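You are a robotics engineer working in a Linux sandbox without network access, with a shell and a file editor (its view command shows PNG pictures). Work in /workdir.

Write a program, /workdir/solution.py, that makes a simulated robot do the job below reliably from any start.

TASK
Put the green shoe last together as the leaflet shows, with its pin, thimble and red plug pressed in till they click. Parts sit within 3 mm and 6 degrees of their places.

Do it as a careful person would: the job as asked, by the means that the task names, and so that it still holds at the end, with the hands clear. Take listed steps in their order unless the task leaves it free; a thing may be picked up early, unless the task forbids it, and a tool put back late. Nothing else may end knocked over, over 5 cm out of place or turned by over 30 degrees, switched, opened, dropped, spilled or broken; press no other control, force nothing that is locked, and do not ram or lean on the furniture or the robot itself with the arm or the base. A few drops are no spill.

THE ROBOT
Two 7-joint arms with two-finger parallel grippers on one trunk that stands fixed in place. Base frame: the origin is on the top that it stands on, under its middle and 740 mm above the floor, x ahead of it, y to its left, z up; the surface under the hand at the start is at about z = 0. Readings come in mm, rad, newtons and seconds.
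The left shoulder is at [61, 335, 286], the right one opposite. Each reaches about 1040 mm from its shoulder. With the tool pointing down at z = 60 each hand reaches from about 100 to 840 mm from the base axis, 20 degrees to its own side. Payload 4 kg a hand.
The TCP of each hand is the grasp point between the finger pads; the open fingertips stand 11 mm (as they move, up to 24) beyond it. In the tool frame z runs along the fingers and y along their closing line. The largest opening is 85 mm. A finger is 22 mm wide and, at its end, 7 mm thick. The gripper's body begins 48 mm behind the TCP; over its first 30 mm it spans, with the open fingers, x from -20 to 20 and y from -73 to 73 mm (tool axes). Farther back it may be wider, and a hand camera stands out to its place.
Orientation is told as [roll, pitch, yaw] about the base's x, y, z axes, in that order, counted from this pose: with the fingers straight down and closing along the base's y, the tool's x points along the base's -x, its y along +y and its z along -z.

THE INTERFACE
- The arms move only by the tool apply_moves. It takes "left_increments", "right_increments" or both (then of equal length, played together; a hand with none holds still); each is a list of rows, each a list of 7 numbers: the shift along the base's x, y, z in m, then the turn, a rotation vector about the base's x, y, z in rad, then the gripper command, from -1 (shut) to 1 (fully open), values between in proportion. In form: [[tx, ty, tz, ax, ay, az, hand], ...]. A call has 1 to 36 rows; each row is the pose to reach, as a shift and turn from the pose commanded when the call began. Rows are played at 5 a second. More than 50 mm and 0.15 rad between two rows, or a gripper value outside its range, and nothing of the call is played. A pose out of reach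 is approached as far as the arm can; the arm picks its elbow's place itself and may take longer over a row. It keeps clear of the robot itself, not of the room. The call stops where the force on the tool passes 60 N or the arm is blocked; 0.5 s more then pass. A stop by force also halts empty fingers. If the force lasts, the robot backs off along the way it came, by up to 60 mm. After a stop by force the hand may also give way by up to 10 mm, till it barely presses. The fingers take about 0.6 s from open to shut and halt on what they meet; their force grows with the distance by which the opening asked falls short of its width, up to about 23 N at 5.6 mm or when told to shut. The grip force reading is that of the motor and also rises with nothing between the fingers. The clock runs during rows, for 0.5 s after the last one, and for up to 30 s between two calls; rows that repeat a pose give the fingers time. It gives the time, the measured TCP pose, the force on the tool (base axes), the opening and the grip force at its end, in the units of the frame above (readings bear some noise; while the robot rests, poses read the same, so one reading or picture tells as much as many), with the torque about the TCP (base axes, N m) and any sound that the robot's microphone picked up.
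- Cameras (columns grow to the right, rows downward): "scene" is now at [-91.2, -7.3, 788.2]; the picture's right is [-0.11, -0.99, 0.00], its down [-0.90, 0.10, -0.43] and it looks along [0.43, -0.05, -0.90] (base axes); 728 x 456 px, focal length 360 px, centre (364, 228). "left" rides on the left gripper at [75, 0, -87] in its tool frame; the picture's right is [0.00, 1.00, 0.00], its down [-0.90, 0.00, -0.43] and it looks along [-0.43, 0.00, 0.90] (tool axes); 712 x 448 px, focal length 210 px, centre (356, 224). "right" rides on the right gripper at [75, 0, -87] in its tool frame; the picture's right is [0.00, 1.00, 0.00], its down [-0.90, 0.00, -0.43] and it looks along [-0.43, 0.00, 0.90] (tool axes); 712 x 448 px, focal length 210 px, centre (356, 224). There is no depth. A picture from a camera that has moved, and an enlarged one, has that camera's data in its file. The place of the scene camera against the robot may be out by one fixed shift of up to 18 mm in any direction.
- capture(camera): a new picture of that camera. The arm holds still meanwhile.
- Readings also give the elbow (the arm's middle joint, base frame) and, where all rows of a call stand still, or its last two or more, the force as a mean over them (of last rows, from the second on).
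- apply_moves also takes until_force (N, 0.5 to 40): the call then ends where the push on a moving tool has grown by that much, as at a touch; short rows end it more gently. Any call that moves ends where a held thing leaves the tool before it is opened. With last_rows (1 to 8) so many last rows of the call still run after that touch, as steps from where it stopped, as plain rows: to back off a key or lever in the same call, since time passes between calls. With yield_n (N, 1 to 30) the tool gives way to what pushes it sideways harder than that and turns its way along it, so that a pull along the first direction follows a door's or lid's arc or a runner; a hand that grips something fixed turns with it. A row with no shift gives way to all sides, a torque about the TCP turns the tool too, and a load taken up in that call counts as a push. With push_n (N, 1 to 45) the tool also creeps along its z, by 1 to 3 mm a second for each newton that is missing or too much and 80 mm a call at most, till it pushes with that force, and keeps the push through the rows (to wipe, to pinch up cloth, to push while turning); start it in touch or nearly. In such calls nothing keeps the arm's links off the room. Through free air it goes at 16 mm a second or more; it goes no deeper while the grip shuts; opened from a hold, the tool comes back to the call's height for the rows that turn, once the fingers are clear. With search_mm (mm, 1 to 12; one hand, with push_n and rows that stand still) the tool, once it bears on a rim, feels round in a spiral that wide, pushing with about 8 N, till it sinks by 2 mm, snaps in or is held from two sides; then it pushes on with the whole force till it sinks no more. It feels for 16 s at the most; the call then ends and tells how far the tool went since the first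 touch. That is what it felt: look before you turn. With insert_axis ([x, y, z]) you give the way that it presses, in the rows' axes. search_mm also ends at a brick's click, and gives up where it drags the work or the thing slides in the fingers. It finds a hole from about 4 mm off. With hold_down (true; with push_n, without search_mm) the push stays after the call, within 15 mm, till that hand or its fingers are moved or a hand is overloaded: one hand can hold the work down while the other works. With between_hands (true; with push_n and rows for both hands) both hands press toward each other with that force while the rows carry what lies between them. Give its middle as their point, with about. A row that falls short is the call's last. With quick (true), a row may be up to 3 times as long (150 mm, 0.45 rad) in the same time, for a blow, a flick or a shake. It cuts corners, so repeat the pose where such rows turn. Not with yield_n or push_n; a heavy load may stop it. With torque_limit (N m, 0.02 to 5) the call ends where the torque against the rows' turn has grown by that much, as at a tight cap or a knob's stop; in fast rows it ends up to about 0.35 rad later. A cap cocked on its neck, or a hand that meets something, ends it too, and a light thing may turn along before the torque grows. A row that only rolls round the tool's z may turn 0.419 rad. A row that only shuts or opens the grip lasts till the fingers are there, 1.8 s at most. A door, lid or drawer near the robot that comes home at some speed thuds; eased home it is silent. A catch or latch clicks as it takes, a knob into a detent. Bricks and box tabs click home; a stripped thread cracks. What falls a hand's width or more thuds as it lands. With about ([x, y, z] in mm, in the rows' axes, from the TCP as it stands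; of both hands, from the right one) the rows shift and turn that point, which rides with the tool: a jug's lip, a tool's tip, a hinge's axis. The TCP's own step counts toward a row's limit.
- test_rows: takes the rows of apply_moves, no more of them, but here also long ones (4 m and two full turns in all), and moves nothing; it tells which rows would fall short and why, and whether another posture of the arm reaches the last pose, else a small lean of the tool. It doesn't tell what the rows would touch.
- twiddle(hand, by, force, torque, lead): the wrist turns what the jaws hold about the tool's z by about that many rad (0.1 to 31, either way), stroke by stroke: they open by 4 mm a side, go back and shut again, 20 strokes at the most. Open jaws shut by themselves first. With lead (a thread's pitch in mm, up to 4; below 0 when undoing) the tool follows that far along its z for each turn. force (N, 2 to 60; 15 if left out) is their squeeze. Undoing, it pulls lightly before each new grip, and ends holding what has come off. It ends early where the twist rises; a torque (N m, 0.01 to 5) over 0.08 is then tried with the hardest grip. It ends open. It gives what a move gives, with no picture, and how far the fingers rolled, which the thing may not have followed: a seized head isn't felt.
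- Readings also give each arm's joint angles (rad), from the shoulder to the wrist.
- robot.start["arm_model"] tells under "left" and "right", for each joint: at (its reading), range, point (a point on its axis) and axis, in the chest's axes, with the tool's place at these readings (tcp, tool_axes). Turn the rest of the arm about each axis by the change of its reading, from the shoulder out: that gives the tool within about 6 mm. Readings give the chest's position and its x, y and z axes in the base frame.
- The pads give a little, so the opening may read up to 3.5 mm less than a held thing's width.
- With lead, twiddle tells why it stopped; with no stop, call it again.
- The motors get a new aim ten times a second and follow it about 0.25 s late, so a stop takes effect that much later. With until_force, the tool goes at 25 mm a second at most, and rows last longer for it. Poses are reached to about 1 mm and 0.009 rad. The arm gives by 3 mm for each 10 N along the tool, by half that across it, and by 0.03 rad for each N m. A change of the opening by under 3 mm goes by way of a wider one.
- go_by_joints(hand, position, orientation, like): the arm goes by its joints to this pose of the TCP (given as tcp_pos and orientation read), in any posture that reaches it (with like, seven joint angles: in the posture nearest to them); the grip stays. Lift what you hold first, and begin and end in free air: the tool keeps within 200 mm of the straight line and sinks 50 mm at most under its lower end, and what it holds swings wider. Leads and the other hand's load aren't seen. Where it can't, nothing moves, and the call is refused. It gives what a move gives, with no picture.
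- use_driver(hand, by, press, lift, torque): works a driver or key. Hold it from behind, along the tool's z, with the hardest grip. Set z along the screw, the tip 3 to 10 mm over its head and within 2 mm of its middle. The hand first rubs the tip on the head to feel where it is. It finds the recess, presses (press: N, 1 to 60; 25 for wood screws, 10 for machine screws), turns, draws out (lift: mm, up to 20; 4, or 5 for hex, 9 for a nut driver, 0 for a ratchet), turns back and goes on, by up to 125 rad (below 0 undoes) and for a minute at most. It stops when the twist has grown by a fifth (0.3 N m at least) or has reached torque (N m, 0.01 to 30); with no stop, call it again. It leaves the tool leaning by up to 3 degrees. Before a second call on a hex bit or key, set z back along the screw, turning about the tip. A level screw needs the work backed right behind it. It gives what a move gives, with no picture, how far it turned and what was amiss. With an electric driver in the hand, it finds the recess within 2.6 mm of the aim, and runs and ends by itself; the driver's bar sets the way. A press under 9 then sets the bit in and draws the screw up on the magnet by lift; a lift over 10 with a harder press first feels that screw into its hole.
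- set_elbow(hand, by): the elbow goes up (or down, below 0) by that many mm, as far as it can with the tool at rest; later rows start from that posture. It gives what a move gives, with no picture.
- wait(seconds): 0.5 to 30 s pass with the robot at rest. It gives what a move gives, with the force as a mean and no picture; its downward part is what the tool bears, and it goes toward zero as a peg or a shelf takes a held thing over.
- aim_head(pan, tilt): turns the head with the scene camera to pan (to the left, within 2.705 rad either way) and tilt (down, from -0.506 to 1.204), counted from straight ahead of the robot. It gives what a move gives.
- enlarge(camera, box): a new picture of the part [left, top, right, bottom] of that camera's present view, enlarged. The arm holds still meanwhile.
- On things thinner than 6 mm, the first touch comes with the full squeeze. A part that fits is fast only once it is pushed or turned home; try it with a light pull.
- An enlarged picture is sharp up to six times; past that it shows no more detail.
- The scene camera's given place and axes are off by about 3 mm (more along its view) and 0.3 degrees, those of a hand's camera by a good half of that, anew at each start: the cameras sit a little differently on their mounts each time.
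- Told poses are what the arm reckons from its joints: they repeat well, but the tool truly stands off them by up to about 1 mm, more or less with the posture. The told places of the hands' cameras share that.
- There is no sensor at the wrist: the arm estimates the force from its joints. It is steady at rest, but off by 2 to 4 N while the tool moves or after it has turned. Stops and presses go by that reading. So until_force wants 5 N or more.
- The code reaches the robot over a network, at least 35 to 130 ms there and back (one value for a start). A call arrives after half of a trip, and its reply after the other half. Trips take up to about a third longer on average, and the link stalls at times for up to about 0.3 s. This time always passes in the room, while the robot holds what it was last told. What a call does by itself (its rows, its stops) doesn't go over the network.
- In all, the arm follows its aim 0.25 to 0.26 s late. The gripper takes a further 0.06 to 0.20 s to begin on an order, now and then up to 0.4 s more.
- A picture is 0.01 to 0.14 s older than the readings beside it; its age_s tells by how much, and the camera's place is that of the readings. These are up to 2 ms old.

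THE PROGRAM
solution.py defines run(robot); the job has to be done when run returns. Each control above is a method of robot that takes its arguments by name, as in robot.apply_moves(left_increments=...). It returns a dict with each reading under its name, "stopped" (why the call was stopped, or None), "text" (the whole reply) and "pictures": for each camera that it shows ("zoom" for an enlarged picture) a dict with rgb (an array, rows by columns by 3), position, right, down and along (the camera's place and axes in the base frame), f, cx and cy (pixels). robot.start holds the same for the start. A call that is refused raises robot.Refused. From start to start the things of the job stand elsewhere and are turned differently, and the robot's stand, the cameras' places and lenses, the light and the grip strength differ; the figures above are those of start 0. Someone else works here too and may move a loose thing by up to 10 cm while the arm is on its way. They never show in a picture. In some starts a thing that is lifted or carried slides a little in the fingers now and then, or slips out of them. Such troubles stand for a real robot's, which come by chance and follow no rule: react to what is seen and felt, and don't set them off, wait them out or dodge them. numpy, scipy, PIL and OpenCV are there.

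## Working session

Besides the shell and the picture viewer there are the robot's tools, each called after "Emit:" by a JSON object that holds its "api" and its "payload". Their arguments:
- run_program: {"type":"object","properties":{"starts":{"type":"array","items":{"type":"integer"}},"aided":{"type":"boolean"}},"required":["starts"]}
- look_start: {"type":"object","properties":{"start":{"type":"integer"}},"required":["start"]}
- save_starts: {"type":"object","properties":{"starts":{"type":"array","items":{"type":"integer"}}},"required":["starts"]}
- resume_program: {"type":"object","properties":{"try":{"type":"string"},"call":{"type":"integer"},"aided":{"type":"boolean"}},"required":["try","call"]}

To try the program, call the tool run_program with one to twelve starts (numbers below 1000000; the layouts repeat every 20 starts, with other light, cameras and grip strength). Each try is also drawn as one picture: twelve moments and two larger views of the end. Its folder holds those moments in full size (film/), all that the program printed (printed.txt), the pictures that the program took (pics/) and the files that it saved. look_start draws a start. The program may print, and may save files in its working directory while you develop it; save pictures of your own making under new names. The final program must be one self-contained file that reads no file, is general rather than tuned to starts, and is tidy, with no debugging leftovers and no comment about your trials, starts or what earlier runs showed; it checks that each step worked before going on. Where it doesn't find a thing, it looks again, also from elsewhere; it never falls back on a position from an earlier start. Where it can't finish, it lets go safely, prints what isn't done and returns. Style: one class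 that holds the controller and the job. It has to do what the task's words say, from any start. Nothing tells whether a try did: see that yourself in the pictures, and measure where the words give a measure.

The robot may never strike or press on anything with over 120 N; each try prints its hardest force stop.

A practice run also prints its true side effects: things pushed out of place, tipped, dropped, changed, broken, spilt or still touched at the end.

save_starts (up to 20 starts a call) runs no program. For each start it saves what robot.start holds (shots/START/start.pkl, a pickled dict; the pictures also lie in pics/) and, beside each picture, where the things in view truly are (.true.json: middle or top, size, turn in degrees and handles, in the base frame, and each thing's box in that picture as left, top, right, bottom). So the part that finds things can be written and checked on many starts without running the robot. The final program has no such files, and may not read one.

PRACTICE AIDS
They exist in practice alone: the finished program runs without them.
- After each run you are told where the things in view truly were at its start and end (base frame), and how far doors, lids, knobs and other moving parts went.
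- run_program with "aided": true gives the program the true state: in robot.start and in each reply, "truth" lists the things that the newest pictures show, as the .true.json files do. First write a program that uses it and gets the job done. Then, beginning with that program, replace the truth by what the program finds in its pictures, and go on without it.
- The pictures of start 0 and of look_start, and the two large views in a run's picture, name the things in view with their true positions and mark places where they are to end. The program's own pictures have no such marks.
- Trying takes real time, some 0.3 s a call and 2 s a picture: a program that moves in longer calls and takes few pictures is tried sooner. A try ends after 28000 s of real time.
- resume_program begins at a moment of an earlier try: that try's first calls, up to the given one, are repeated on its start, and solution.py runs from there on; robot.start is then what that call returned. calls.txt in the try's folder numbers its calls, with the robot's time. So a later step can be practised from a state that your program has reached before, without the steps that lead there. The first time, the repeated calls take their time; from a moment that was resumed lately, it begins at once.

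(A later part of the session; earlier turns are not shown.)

```bash
cd /workdir/src && ls -la && wc -l *.py && cat mk.sh mkx.sh tr.sh ed.py
```

```text
total 272
drwxr-xr-x 2 agent agent  4096 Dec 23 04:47 .
drwxr-xr-x 8 agent agent  4096 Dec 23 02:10 ..
-rw-r--r-- 1 agent agent 10914 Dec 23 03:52 arm.py
-rw-r--r-- 1 agent agent  4388 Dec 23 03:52 dbg.py
-rw-r--r-- 1 agent agent   273 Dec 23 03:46 ed.py
-rw-r--r-- 1 agent agent 16031 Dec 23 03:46 geo.py
-rw-r--r-- 1 agent agent 42775 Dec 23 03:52 job.py
-rw-r--r-- 1 agent agent  1537 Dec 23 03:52 mc.py
-rwxr-xr-x 1 agent agent   250 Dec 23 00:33 mk.sh
-rwxr-xr-x 1 agent agent   193 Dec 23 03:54 mkx.sh
-rw-r--r-- 1 agent agent   783 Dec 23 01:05 off.py
-rw-r--r-- 1 agent agent  2035 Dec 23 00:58 padfit.py
-rw-r--r-- 1 agent agent  9692 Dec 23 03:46 parts.py
-rw-r--r-- 1 agent agent  2271 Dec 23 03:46 plan0.py
-rw-r--r-- 1 agent agent  2556 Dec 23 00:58 prof.py
-rw-r--r-- 1 agent agent  1514 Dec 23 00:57 sh.py
-rw-r--r-- 1 agent agent 83800 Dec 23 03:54 sol.py
-rw-r--r-- 1 agent agent   918 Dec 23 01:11 t2.py
-rw-r--r-- 1 agent agent  1377 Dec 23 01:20 t3.py
-rw-r--r-- 1 agent agent   572 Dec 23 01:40 t4.py
-rw-r--r-- 1 agent agent   956 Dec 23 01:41 t5.py
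-rw-r--r-- 1 agent agent   875 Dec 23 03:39 t6.py
-rw-r--r-- 1 agent agent  1074 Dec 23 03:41 t7.py
-rw-r--r-- 1 agent agent  2814 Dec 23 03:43 t8.py
-rw-r--r-- 1 agent agent  1629 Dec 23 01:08 t_scan.py
-rwxr-xr-x 1 agent agent   432 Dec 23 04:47 tr.sh
-rw-r--r-- 1 agent agent  1215 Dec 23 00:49 x1.py
-rw-r--r-- 1 agent agent  1486 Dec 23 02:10 x2.py
-rw-r--r-- 1 agent agent  1287 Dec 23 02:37 x3.py
-rw-r--r-- 1 agent agent  1313 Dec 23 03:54 x4.py
   204 arm.py
    58 dbg.py
     4 ed.py
   351 geo.py
   792 job.py
    27 mc.py
    14 off.py
    40 padfit.py
   163 parts.py
    40 plan0.py
    32 prof.py
    25 sh.py
  1568 sol.py
    17 t2.py
    20 t3.py
    11 t4.py
    16 t5.py
    13 t6.py
    23 t7.py
    47 t8.py
    23 t_scan.py
    22 x1.py
    25 x2.py
    20 x3.py
    24 x4.py
  3579 total
#!/bin/sh
# mk.sh [final]
cd /workdir/src
if [ "$1" = final ]; then cat geo.py parts.py arm.py job.py > ../solution.py; else cat geo.py parts.py arm.py job.py dbg.py > ../solution.py; fi
cat geo.py parts.py arm.py job.py dbg.py > /workdir/src/sol.py
#!/bin/sh
# mkx.sh file "settings"
cd /workdir/src; ./mk.sh
(cat geo.py parts.py arm.py job.py dbg.py $1 | sed 's/    s = Dbg(robot); t =/    s = Exp(robot); t =/'; echo "$2") > ../solution.py
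#!/bin/sh
# tr.sh run from-regex count
grep "DROP\|truth\|GRASP\|DRAG\|RELEASE\|!!\|width\|slide\|>>" /workdir/runs/$1/trace.txt | awk "/$2/{f=1} f" | grep -v "cannot be found\|heard: snap" | sed 's/ twist \[[^]]*\]//; s/ roll [-0-9.]*//; s/ cpu.*//; s/t=[0-9.]* //; s/\.0\b//g; s/Trying again: the//; s/  */ /g; s/ F \[.*//; s/\] \[[0-9, ]*\] mine/] mine/; s/steel \|size \|lock \|last \| part\| block//g' | cut -c1-125 | head -$3
def sub(f,a,b,n=1):
    s=open(f).read(); assert s.count(a)>=1,(f,a); assert n!=1 or s.count(a)==1,(f,a,s.count(a)); open(f,'w').write(s.replace(a,b))
def swap(f,start,end,new):
    s=open(f).read(); a=s.index(start); b=s.index(end,a+1); open(f,'w').write(s[:a]+new+s[b:])
```

```bash
cd /workdir/src && cat geo.py parts.py
```

```text
"""Puts the green shoe last together: heel part, instep block, pin, thimble and plug, in the leaflet's order.

Things are found by matching models of them to the edges in the pictures. Lengths are in mm, poses are 4 x 4 matrices.
"""
from functools import cache
from itertools import product
from types import SimpleNamespace

import cv2
import numpy as np
from scipy.spatial import cKDTree
from scipy.spatial.transform import Rotation

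UP = np.array([0.0, 0.0, 1.0])


# ---------------------------------------------------------------- geometry

def length(v):
    return np.linalg.norm(v, axis=-1)


def unit(v):
    return np.asarray(v, float) / np.maximum(length(v), 1e-12)[..., None]


def rot(vector):
    return Rotation.from_rotvec(np.array(vector, float)).as_matrix()


def rotvec(matrix):
    return Rotation.from_matrix(matrix[:3, :3]).as_rotvec()


def frame(position=(0, 0, 0), turn=0.0):
    """A pose from a position and a rotation matrix or a yaw."""
    out = np.eye(4)
    out[:3, :3] = turn if np.ndim(turn) else rot([0, 0, turn])
    out[:3, 3] = position
    return out


def inverse(pose):
    return frame(-pose[:3, :3].T @ pose[:3, 3], pose[:3, :3].T)


def carry(pose, points):
    """Points moved by a pose or by each of a stack of poses."""
    if pose.ndim == 2:
        return np.asarray(points, float) @ pose[:3, :3].T + pose[:3, 3]
    return np.asarray(points, float) @ pose[:, :3, :3].transpose(0, 2, 1) + pose[:, None, :3, 3]


def shifted(pose, shift):
    return frame(pose[:3, 3] + shift, pose[:3, :3])


def carry_about(pose, pivot, turn, shift):
    """The pose turned by a rotation vector about one of its own points, then shifted."""
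    centre = carry(pose, pivot)
    return frame(centre + shift - rot(turn) @ centre, rot(turn)) @ pose


def yaw_of(matrix):
    return np.arctan2(matrix[1, 0] - matrix[0, 1], matrix[0, 0] + matrix[1, 1])


def wrap(angle):
    return (angle + np.pi) % (2 * np.pi) - np.pi


def turns(count):
    return np.arange(count) * 2 * np.pi / count


# ---------------------------------------------------------------- shapes

def circle(x, y, radius, z, count=24):
    return np.c_[x + radius * np.cos(turns(count)), y + radius * np.sin(turns(count)), np.full(count, float(z))]


def box(low, high):
    (a, b, c), (d, e, f) = low, high
    return [[(a, b, z), (d, b, z), (d, e, z), (a, e, z)] for z in (c, f)]


def turned(profile, centre=(0, 0), count=32):
    return [circle(*centre, radius, z, count) for radius, z in profile]


def surface_points(triangles, spacing):
    """Points spread evenly over the triangles."""
    points = []
    for a, b, c in triangles:
        n, m = (int(max(length(u), length(v)) / spacing * 1.5) + 2 for u, v in ((b - a, c - a), (c - b, c - b)))
        s, t = np.linspace(0, 1, n)[:, None, None], np.linspace(0, 1, m)[None, :, None]
        points.append((a + s * (b - a + t * (c - b))).reshape(-1, 3))
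    points = np.vstack(points)
    return points[np.unique((points / spacing).round(), axis=0, return_index=True)[1]]


def make_shape(solids, lines=(), unsure=None, smooth=None, spacing=None, symmetric=False):
    """A mesh from stacks of rings, with lines drawn on it.

    unsure picks the edge points that do not show, smooth the creases that are really rounded.
    A symmetric shape looks the same however it is spun about its z.
    """
    points, faces, drawn = [], [], []
    for rings in solids:
        count, size = np.shape(rings)[:2]
        index = len(points) + np.arange(count * size).reshape(count, size)
        points.extend(np.reshape(rings, (-1, 3)))
        after = np.roll(index, -1, 1)
        mesh = [np.stack([index[:-1], after[:-1], after[1:]], -1), np.stack([index[:-1], after[1:], index[1:]], -1)]
        for end in (index[0][::-1], index[-1]):
            a, b = end[:size // 2], end[::-1][:size // 2]
            mesh += [np.stack([a[:-1], a[1:], b[1:]], -1), np.stack([a[:-1], b[1:], b[:-1]], -1)]
        mesh = np.vstack([m.reshape(-1, 3) for m in mesh])
        faces.append(mesh if np.linalg.det(np.array(points)[mesh]).sum() > 0 else mesh[:, ::-1])
    for line in lines:
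        index = len(points) + np.arange(len(line))
        points.extend(line)
        drawn.extend(zip(index[:-1], index[1:]))
    points = np.array(points, float)
    _, first, same = np.unique(points.round(5), axis=0, return_index=True, return_inverse=True)
    faces = first[same.ravel()][np.vstack(faces)]
    a, b, c = points[faces].transpose(1, 0, 2)
    normals = np.cross(b - a, c - a)
    faces, normals = faces[length(normals) > 1e-6], unit(normals[length(normals) > 1e-6])
    neighbours = {}
    for number, face in enumerate(faces):
        for k in range(3):
            neighbours.setdefault(tuple(sorted((face[k], face[k - 1]))), []).append(number)
    edges = np.array(list(neighbours) + drawn)
    sides = np.array([(f[0], f[-1]) for f in neighbours.values()] + [(-1, -1)] * len(drawn))
    sharp = np.sum(normals[sides[:, 0]] * normals[sides[:, 1]], 1) < 0.83
    if smooth:
        sharp &= ~smooth(points[edges].mean(1))
    corners = points[np.unique(faces)]
    middle = (corners.min(0) + corners.max(0)) / 2
    cloud = surface_points(points[faces], spacing) if spacing else corners
    return SimpleNamespace(triangles=points[faces], normals=normals, edges=points[edges], sides=sides, sharp=sharp,
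                           drawn=sides[:, 0] < 0, unsure=unsure, corners=corners, middle=middle, cloud=cloud,
                           radius=length(corners - middle).max(), few=cloud[::len(cloud) // 60 + 1], symmetric=symmetric)


def distance(shape, one, other):
    """How far a shape's points move from one pose to the other."""
    return length(carry(one, shape.few) - carry(other, shape.few)).max()


def top_over(cloud, points):
    """The height of a cloud's top over each of the points; zero beside it."""
    nearest = cKDTree(cloud[:, :2]).query(points[..., :2], k=12, distance_upper_bound=2.3)[1]
    return np.append(cloud[:, 2], 0)[nearest].max(-1)


def facing(shape, eye):
    return np.sum((eye - shape.triangles[:, 0]) * shape.normals, 1) > 0


def covered(shape, eye, points):
    """Which of the points the shape hides from the eye."""
    front = facing(shape, eye)
    a, b, c = (shape.triangles[front] - eye).transpose(1, 0, 2)
    sight = points - eye
    inside = (sight @ np.cross(a, b).T < 0) & (sight @ np.cross(b, c).T < 0) & (sight @ np.cross(c, a).T < 0)
    ray, face = np.nonzero(inside)
    normals = shape.normals[front][face]
    share = np.sum(a[face] * normals, 1) / np.minimum(np.sum(sight[ray] * normals, 1), -1e-9)
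    out = np.zeros(len(points), bool)
    out[ray[(1 - share) * length(sight[ray]) > 1.2]] = True
    return out


def contour(shape, pose, eye, spacing, screens=()):
    """Points along the edges seen from the eye, and their directions. screens are (shape, pose) pairs in the way."""
    own_eye = carry(inverse(pose), eye)
    one, two = facing(shape, own_eye)[shape.sides.T]
    chosen = np.nonzero(shape.drawn | (one != two) | (one & two & shape.sharp))[0]
    a, b = shape.edges[chosen].transpose(1, 0, 2)
    ends = np.cumsum(length(b - a) * np.where(shape.drawn[chosen], 2.0, 1.0))
    marks = np.arange(spacing / 2, ends[-1], spacing)
    which, starts = np.searchsorted(ends, marks), np.r_[0, ends[:-1]]
    points = a[which] + (b - a)[which] * ((marks - starts[which]) / (ends - starts)[which])[:, None]
    seen = ~covered(shape, own_eye, points)
    if shape.unsure:
        seen &= ~shape.unsure(points) | shape.drawn[chosen][which]
    points = carry(pose, points)
    for other, place in screens:
        seen &= ~covered(other, carry(inverse(place), eye), carry(inverse(place), points))
    return points[seen], unit(b - a)[which][seen] @ pose[:3, :3].T


# ---------------------------------------------------------------- pictures

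def camera_pose(picture):
    axes = np.array([picture["right"], picture["down"], picture["along"]], float).T
    return frame(picture["position"], Rotation.from_matrix(axes).as_matrix())


def make_view(picture, shift=0.0, grey=0.0):
    """A picture with its pinhole camera, whose told place is corrected by shift; tints count from that of grey."""
    pose = shifted(camera_pose(picture), shift)
    rgb = np.ascontiguousarray(picture["rgb"])
    r, g, b = cv2.GaussianBlur(rgb.astype(np.float32), (0, 0), 0.9).transpose(2, 0, 1)
    return SimpleNamespace(pose=pose, eye=pose[:3, 3], f=picture["f"], centre=np.array([picture["cx"], picture["cy"]]),
                           size=np.array(rgb.shape[1::-1]), rgb=rgb,
                           tones=np.dstack([(r + g + b) / 3, 2 * (g - b), 1.5 * (r - g)]),
                           tints=np.log(np.dstack([r + 3, b + 3]) / (g[..., None] + 3)) - grey)


def project(view, points):
    p = carry(inverse(view.pose), points)
    return view.centre + view.f * p[..., :2] / np.maximum(p[..., 2:], 1e-3)


def grain(view, point):
    """The size of a pixel at this point."""
    return max((point - view.eye) @ view.pose[:3, 2], 1.0) / view.f


def rays(view, pixels):
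    p = (np.asarray(pixels, float) - view.centre) / view.f
    return np.concatenate([p, np.ones_like(p[..., :1])], -1) @ view.pose[:3, :3].T


def in_picture(view, pixels, margin=0):
    return np.all((pixels > margin) & (pixels < view.size - margin), -1)


def sample(image, pixels):
    grid = np.asarray(pixels - 0.5, np.float32)
    return cv2.remap(image, grid[..., 0], grid[..., 1], cv2.INTER_LINEAR, borderMode=cv2.BORDER_REPLICATE)


def indices(view, pixels):
    """The rows and columns of the pixels, kept inside the picture."""
    return tuple(np.clip(pixels[..., k], 0, view.size[k] - 1).astype(int) for k in (1, 0))


def tint_mask(view, tint):
    return length(view.tints - tint[:2]) < tint[2]


def has_tint(view, shape, pose, tint):
    """Whether enough of a shape shows in this tint."""
    pixels = project(view, carry(pose, shape.few))
    return np.sum(tint_mask(view, tint)[indices(view, pixels)] & in_picture(view, pixels)) > 0.08 * len(pixels)


def hidden(shape, pose, view, points):
    """Which of very many points a shape hides in the view."""
    outline, pixels = project(view, carry(pose, shape.corners)), project(view, points)
    out = np.all((pixels > outline.min(0)) & (pixels < outline.max(0)), 1)
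    out[out] = covered(shape, carry(inverse(pose), view.eye), carry(inverse(pose), points[out]))
    return out


def widened(image, pixels):
    return cv2.dilate(image.astype(np.float32), np.ones((2 * round(pixels) + 1,) * 2, np.uint8))


def edge_maps(view, slack):
    """For each of eight directions: how clear an edge runs that way within about slack pixels."""
    x, y = (cv2.Sobel(view.tones, cv2.CV_32F, *order) / (4 * view.tones[..., :1] + 56) for order in ((1, 0), (0, 1)))
    strength = np.clip((np.sqrt(np.sum(x * x + y * y, 2)) - 0.03) / 0.1, 0, 1)
    double = np.arctan2(-2 * np.sum(x * y, 2), np.sum(y * y - x * x, 2))
    maps = [widened(strength * np.maximum(np.cos(double - np.float32(angle)), 0), 0.7 * slack) for angle in turns(8)]
    return np.array([cv2.GaussianBlur(one, (0, 0), 0.5 * slack) for one in maps])


def scan(shape, tint, view, rests, spots, slack):
    """The poses, best first, in which a shape looks most like the picture: one of the rests, set on one of the spots."""
    pixel = grain(view, spots.mean(0))
    maps, mask = edge_maps(view, slack / pixel), tint_mask(view, tint)
    near = widened(mask, 0.6 * shape.radius / pixel) * widened(maps.max(0), 0.6 * shape.radius / pixel)
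    pixels = project(view, spots + carry(rests[0], shape.middle))
    spots = spots[in_picture(view, pixels) & (near[indices(view, pixels)] > 0.5)]
    cells = (spots[:, :2] // 110) @ (1, 1000)
    found = []
    for cell in np.unique(cells):
        here = spots[cells == cell]
        centre = here.mean(0)
        for rest in rests:
            points, directions = contour(shape, shifted(rest, centre), view.eye, shape.radius / 9)
            along = project(view, points + directions) - project(view, points)
            bins = np.round(np.arctan2(along[:, 1], along[:, 0]) * 8 / np.pi).astype(int) % 8
            kept = here
            for step, count in ((5, len(here) // 25 + 8), (1, 8)):
                pixels = project(view, kept[:, None] + points[::step] - centre)
                scores = np.where(in_picture(view, pixels), maps[(bins[::step], *indices(view, pixels))], 0.4).mean(1)
                order = np.argsort(-scores)[:count]
                kept, scores = kept[order], scores[order]
            scores += 0.5 * mask[indices(view, project(view, kept[:, None] + carry(rest, shape.few)))].mean(1)
            found.append((scores.max(), shifted(rest, kept[scores.argmax()])))
    poses = []
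    for _, pose in sorted(found, key=lambda one: -one[0])[:200]:
        if all(distance(shape, pose, other) > 0.5 * shape.radius for other in poses):
            poses.append(pose)
    return poses


def nearest_edges(view, points, directions, span):
    """For each edge point: the plane through the eye and a crisp edge within span pixels, and that edge's strength."""
    pixels = project(view, points)
    along = unit(project(view, points + 0.1 * directions) - pixels)
    across = np.c_[-along[:, 1], along[:, 0]]
    steps = np.arange(-np.ceil(span) - 3, np.ceil(span) + 4)
    line = pixels[:, None] + steps[None, :, None] * across[:, None]
    profile = sum(sample(view.tones, line + k * along[:, None]) for k in (-3, -1.5, 0, 1.5, 3)) / 5
    slope = length(profile[:, 2:] - profile[:, :-2]) / (profile[..., :1].mean(1) + 14)
    steps, before, top, after = steps[3:-3], slope[:, 1:-3], slope[:, 2:-2], slope[:, 3:-1]
    crisp = np.maximum(top - np.minimum(slope[:, :-4], slope[:, 4:]), 0) * (top >= np.maximum(before, after))
    best = np.arange(len(points)), (np.sqrt(crisp) * np.exp(-1.2 * (steps / span) ** 2)).argmax(1)
    shift = steps + np.clip(0.5 * (before - after) / np.minimum(before - 2 * top + after, -1e-6), -1, 1)
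    found = pixels + shift[best][:, None] * across
    strength = np.clip((crisp[best] - 0.013) / 0.045, 0, 1) * in_picture(view, found, 3)
    return unit(np.cross(rays(view, found), rays(view, found + along))), strength


def fit(shape, view, prior, spread, reach, screens=(), start=None, pivot=None):
    """Move a shape till its edges lie on those in the view; give its pose and the share of its edges found.

    spread is the doubt about the prior pose, along and about the base's axes, at the pivot or the shape's middle.
    Edges are looked for within reach of the start pose, or else of the prior one.
    """
    stiffness, share = np.diag(np.asarray(spread, float) ** -2), 0.0
    pose, pivot = prior if start is None else start, shape.middle if pivot is None else pivot
    for near in np.r_[reach, np.geomspace(reach, 0.7, 4 + int(2 * np.log2(max(reach, 1)))), 0.7]:
        centre = carry(pose, pivot)
        points, directions = contour(shape, pose, view.eye, shape.radius / 45, screens)
        seen, pixel = in_picture(view, project(view, points), 4), grain(view, centre)
        if seen.sum() < 12:
            return pose, 0.0
        points = points[seen]
        planes, strength = nearest_edges(view, points, directions[seen], max(2.5, near / pixel))
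        miss = np.sum(planes * (points - view.eye), 1)
        weight = strength / (1 + (miss / max(0.35 * near, pixel)) ** 2) ** 2 / (0.5 + 3 * pixel) ** 2
        slopes = np.c_[planes, np.cross(points - centre, planes)]
        pull = stiffness @ np.r_[centre - carry(prior, pivot), rotvec(pose @ inverse(prior))] + slopes.T @ (weight * miss)
        step = -np.linalg.solve(stiffness + slopes.T @ (slopes * weight[:, None]), pull)
        pose = carry_about(pose, pivot, step[3:], step[:3])
        if shape.symmetric:
            pose = pose @ frame(turn=-yaw_of(inverse(prior) @ pose))
        share = np.mean(np.minimum(1, 3 * strength) * (abs(miss) < 0.3 + pixel))
    return pose, share


def best_of(fits):
    return max(fits, key=lambda one: one[1])

# ---------------------------------------------------------------- the things of the job

# The three green parts share one frame: x from the joint toward the toe, y from the dovetail's middle, z from the sole.
# Each row is a cross-section of the whole last: x, middle y, height and eight half-widths from the sole up.
SECTIONS = np.array([
    [-109.0, 5.2, 48.0, 3.3, 5.3, 6.6, 6.5, 5.5, 5.0, 4.5, 4.1],
    [-107.5, 5.6, 57.6, 8.3, 10.3, 11.7, 11.4, 10.1, 8.8, 7.1, 6.3],
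    [-104.0, 5.6, 67.4, 14.5, 16.1, 17.7, 17.4, 15.9, 13.5, 10.4, 9.5],
    [-98.0, 5.6, 74.5, 20.6, 21.9, 23.6, 23.2, 21.8, 18.4, 13.7, 11.9],
    [-90.0, 5.5, 78.0, 24.6, 26.0, 28.1, 27.5, 26.0, 21.9, 16.4, 13.9],
    [-78.0, 5.5, 78.1, 26.5, 28.2, 30.3, 29.9, 28.2, 23.8, 17.6, 14.7],
    [-64.0, 4.7, 78.0, 26.1, 27.6, 29.8, 29.5, 27.7, 23.4, 17.1, 14.3],
    [-48.0, 2.3, 78.0, 24.5, 25.9, 28.0, 27.6, 26.0, 21.8, 15.7, 13.1],
    [-32.0, 0.2, 78.0, 23.1, 24.4, 26.4, 26.0, 24.5, 20.4, 14.6, 12.1],
    [-22.0, -0.5, 75.3, 23.0, 24.3, 26.2, 25.9, 24.1, 20.2, 14.5, 14.1],
    [-11.0, -0.3, 70.9, 24.0, 25.4, 27.5, 26.8, 24.6, 20.6, 14.7, 14.0],
    [0.0, 0.5, 65.0, 25.5, 27.4, 29.5, 28.3, 25.4, 20.8, 15.1, 14.0],
    [11.0, 1.6, 58.9, 27.7, 29.9, 31.8, 29.8, 25.5, 20.6, 15.2, 14.2],
    [22.0, 3.0, 52.6, 29.5, 32.0, 33.7, 30.6, 25.0, 20.5, 16.1, 15.0],
    [33.0, 5.0, 46.9, 31.7, 34.6, 36.2, 31.9, 24.5, 20.7, 18.0, 16.4],
    [44.0, 6.6, 42.2, 33.5, 36.5, 37.8, 32.2, 22.9, 20.7, 18.8, 16.2],
    [56.0, 6.9, 39.5, 34.0, 36.7, 37.7, 31.7, 21.2, 19.3, 17.5, 14.3],
    [70.0, 7.8, 34.6, 32.9, 35.5, 35.6, 30.3, 17.1, 14.6, 12.2, 9.0],
    [84.0, 9.1, 30.6, 28.9, 31.4, 31.7, 27.3, 13.7, 10.9, 8.2, 5.2],
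    [96.0, 10.3, 29.0, 22.8, 25.4, 26.8, 23.2, 12.7, 10.2, 7.5, 4.6],
    [105.0, 11.4, 27.4, 16.5, 19.3, 21.1, 18.8, 11.7, 9.1, 6.5, 3.7],
    [112.0, 12.2, 24.2, 10.0, 12.2, 14.0, 13.7, 8.5, 7.0, 5.1, 2.8],
    [116.0, 12.7, 20.8, 5.2, 6.8, 8.1, 8.6, 5.7, 4.9, 3.9, 2.3],
    [118.0, 13.1, 18.9, 0.5, 1.6, 2.6, 3.1, 2.5, 2.2, 2.0, 1.4],
])
SEAT, HEEL_WALL, TOE_STEP = 36.0, -32.0, 44.0
PIN_HOLE, THIMBLE_HOLE, PLUG_HOLE = (21.05, 0.0), (-79.8, 5.6), (-50.8, 6.6)
FORE, HEEL, INSTEP = "last forepart", "last heel part", "instep block"
PIN, THIMBLE, PLUG = "lock pin", "steel thimble", "size plug"
LEAFLET, BIN, HOLDER = "leaflet", "parts bin", "fittings holder"
BLOCKS, FITTINGS, FIXTURES = (FORE, HEEL, INSTEP), (PIN, THIMBLE, PLUG), (LEAFLET, BIN, HOLDER)


def loft(back, front, low=0.0, high=np.inf, ends=(0.0, 0.0)):
    """The rings of the last between two sections and two heights; ends shifts the first and the last ring."""
    rings = []
    for x, y, top, *widths in SECTIONS[(SECTIONS[:, 0] >= back) & (SECTIONS[:, 0] <= front)]:
        k = min(1.0, top / 42)
        levels = np.array([0, 3 * k, 12 * k, 24 * k, SEAT * k, (SEAT * k + top - 2 * k) / 2, top - 2 * k, top])
        z = np.clip(levels, low, high)
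        w = np.interp(z, levels, widths)
        x += ends[0] * (x == back) + ends[1] * (x == front)
        rings.append(np.c_[np.full(16, x), np.r_[y - w, y + w[::-1]], np.r_[z, z[::-1]]])
    return rings


def rim(centre, radius, z=None):
    """The closed edge of a round hole; with no height given it lies on the last's top."""
    ring = circle(*centre, radius, z or 0)
    if z is None:
        ring[:, 2] = np.interp(ring[:, 0], SECTIONS[:, 0], SECTIONS[:, 2])
    return np.vstack([ring, ring[:1]])


def dovetail(z, inset):
    return [(0.5, inset - 7.95, z), (inset - 18, inset - 13, z), (inset - 18, 13 - inset, z), (0.5, 7.95 - inset, z)]


def rounded(points):
    return (points[:, 0] > 46) | (points[:, 0] < -90)


def fitting(profile, *lines):
    return make_shape([turned(profile)], lines, spacing=1.5, symmetric=True)


FORE_BODY = loft(0, TOE_STEP, high=SEAT, ends=(0, 0.43)) + loft(TOE_STEP, 200, ends=(0.43, 0))
HEEL_BACK = loft(-200, HEEL_WALL, ends=(0, -0.2))
INSTEP_BODY = loft(HEEL_WALL, TOE_STEP, low=SEAT, ends=(0, 0.15))
DOWEL = turned([(3, SEAT), (3, 43.3), (1.5, 45)], (-8.95, 0), 12)
HEEL_HOLES = [rim(THIMBLE_HOLE, 7.2), rim(PLUG_HOLE, 7.2)]
SLOT = [(-0.15, -8.4, 0), (-0.15, -8.4, SEAT), (-18.1, -13.4, SEAT),
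        (-18.1, 13.4, SEAT), (-0.15, 8.4, SEAT), (-0.15, 8.4, 0)]
SHAPES = {
    FORE: make_shape([FORE_BODY, [dovetail(0, 0), dovetail(33.5, 0), dovetail(SEAT, 1.85)], DOWEL],
                     [rim(PIN_HOLE, 3.2, SEAT)], lambda p: (abs(p[:, 0]) < 0.6) & (abs(p[:, 1]) < 5.5), rounded, 2.5),
    HEEL: make_shape([HEEL_BACK + loft(HEEL_WALL, 0, high=SEAT, ends=(-0.2, -0.15))], HEEL_HOLES + [SLOT],
                     lambda p: (p[:, 0] > -1) & (abs(p[:, 1]) < 8.3), rounded, 2.5),
    INSTEP: make_shape([INSTEP_BODY], [rim(PIN_HOLE, 7.7)], spacing=2.5),
    PIN: fitting([(2.35, 0), (3, 0.65), (3, 24), (6.5, 24), (6.5, 33), (5.75, 33.9)]),
    THIMBLE: fitting([(6, 0), (7, 0.95), (7, 30), (9.05, 30), (8.7, 31.95)], rim((0, 0), 4.9, 31.95)),
    PLUG: fitting([(6.1, 0), (7, 0.95), (7, 12.1), (6.25, 13)]),
    LEAFLET: make_shape([[[(0, y, 1), (1.5, y, 0), (154.5, y, 264), (153, y, 265)] for y in (-210, 210)]], spacing=6),
    BIN: make_shape([box((-117.5, -75, 0), (117.5, 75, 125))], spacing=6),
    HOLDER: make_shape([box((-66, -24, 0), (66, 24, 16))], [rim((0, 0), 7.5, 16)], spacing=3),
}
# The last as it looks with one, two and all three of its blocks in place.
STAGES = [
    SHAPES[FORE],
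    make_shape([HEEL_BACK + loft(HEEL_WALL, -1, high=SEAT, ends=(-0.2, 0)) + FORE_BODY, DOWEL],
               HEEL_HOLES + [SLOT, rim(PIN_HOLE, 3.2, SEAT)], None, rounded, 2.5),
    make_shape([loft(-200, 200)], HEEL_HOLES + [rim(PIN_HOLE, 7.7)], None, rounded, 2.5),
]
# A seated instep block lies flush with the last: only its hole is sure to show.
SEATED = {**SHAPES, INSTEP: make_shape([INSTEP_BODY], [rim(PIN_HOLE, 7.7)], lambda p: p[:, 2] > 0, spacing=2.5)}
# Each part's place in the last's frame, and how far above that it begins to enter.
PLACES = {HEEL: ((0, 0, 0), 36.0), INSTEP: ((0, 0, 0), 9.0), PIN: ((*PIN_HOLE, 24.0), 24.0),
          THIMBLE: ((*THIMBLE_HOLE, 48.0), 30.0), PLUG: ((*PLUG_HOLE, 67.5), 10.5)}
MOUTHS = {HEEL: (-5, 0, SEAT), INSTEP: (-9, 0, SEAT), PIN: (*PIN_HOLE, 53),
          THIMBLE: (*THIMBLE_HOLE, 78), PLUG: (*PLUG_HOLE, 78)}
PRESS_POINTS = {HEEL: (-40, 1, 78), INSTEP: (-24, 0, 76.5), PIN: (23.5, 0, 58),
                THIMBLE: (*THIMBLE_HOLE, 80), PLUG: (*PLUG_HOLE, 80.5)}
# What points down, in a part's own frame, when it has fallen over.
FALLEN = {HEEL: [(0.09, 0.97, 0.21), (-0.03, -0.98, 0.2), (0.8, 0, 0.61), (0, 0, 1), (1, 0, 0), (-1, 0, 0)],
          INSTEP: [(0.46, 0, 0.89), (0.17, -0.92, 0.36), (-0.05, 0.96, 0.28), (-1, 0, 0)],
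          PIN: [(1, 0, -0.165), (0, 0, 1)], THIMBLE: [(1, 0, -0.07), (0, 0, 1)], PLUG: [(1, 0, 0)]}
# How far a block may lean, to the side and lengthwise, and still settle on its sole.
LEANS = {HEEL: (0.44, 0.8), INSTEP: (0.8, 1.05)}
# Red and blue against green, as logarithms counted from the table's, and how far from that a pixel may be.
TINTS = {**dict.fromkeys(BLOCKS, (-0.08, -0.29, 0.14)), PIN: (0.27, -1.0, 0.5), THIMBLE: (0, 0, 0.17),
         PLUG: (1.15, -0.15, 0.55), LEAFLET: (0.05, -0.06, 0.12), BIN: (-0.45, 0.6, 0.3), HOLDER: (0, 0, 0.12)}
# The leaflet's stand, and the walls of the corner in which the bin stands.
BEHIND_LEAFLET = make_shape([[[(0, y, 0), (193, y, 0), (193, y, 265), (153, y, 265)] for y in (-210, 210)]], spacing=10)
WALLS = make_shape([box((140, -250, 0), (141, 1200, 700)), box((-700, -251, 0), (140, -250, 700))], spacing=20)


def resting(shape, pose, level=0.0, sight=UP):
    """The pose moved along the line of sight till the shape rests on that level."""
    return shifted(pose, (level - carry(pose, shape.corners)[:, 2].min()) * sight / sight[2])


def slack_for(shape):
    """The step in which places are tried for a shape."""
    return float(np.clip(shape.radius / 12, 1.5, 6))


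def laid(shape, down):
    """The pose in which a shape rests with this direction of its own pointing down, its middle over the origin."""
    turn = rot(unit(np.cross(UP, down) + (0, 1e-9, 0)) * np.arccos(-unit(down)[2]))
    return resting(shape, frame(turn=turn) @ frame(-shape.middle))


def rests(name, shape, disorder):
    """The poses in which to look for a thing: upright (0), fallen over (1) or caught askew (2)."""
    yaws = wrap(turns(int(np.pi * shape.radius / slack_for(shape) / (1 + disorder / 2))))
    yaws = yaws[abs(yaws) < {LEAFLET: 0.65, BIN: 1.6, HOLDER: 1.6}.get(name, 4)]
    if disorder < 2:
        downs = FALLEN.get(name, []) if disorder else [-UP]
    else:
        downs = [rot(side * UP) @ rot([0, -lean, 0]) @ -UP for lean in (0.2, 0.55, 0.95, 1.35, 1.9, 2.5)
                 for side in turns(1 if name in FITTINGS else int(3 + 10 * np.sin(lean)))]
    return [frame(turn=yaw) @ laid(shape, down) for down in downs
            for yaw in (yaws[:1] if name in FITTINGS and not down[0] else yaws)]


def leavings(name):
    """The poses in which a part may be left on the table, the price of each, and the pose in which it then settles."""
    shape = SHAPES[name]
    upright = laid(shape, -UP)
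    ways = [(upright, 0.0, upright)] + [(laid(shape, down), 3.0, laid(shape, down)) for down in FALLEN.get(name, [])]
    if name in FITTINGS:
        ways += [(pose, 3.0, pose) for pose in ways[1][0] @ [frame(turn=spin) for spin in turns(4)[1:]]]
    if name == PLUG:
        ways += [(shifted(upright, height * UP), height / 3, upright) for height in (4.5, 6, 8)]
    for (axis, lean), share in product(zip(np.eye(3), LEANS.get(name, ())), (0.5, -0.5, 1, -1)):
        ways.append((laid(shape, rot(axis * lean * share) @ -UP), 4 * abs(share), upright))
    return ways
```

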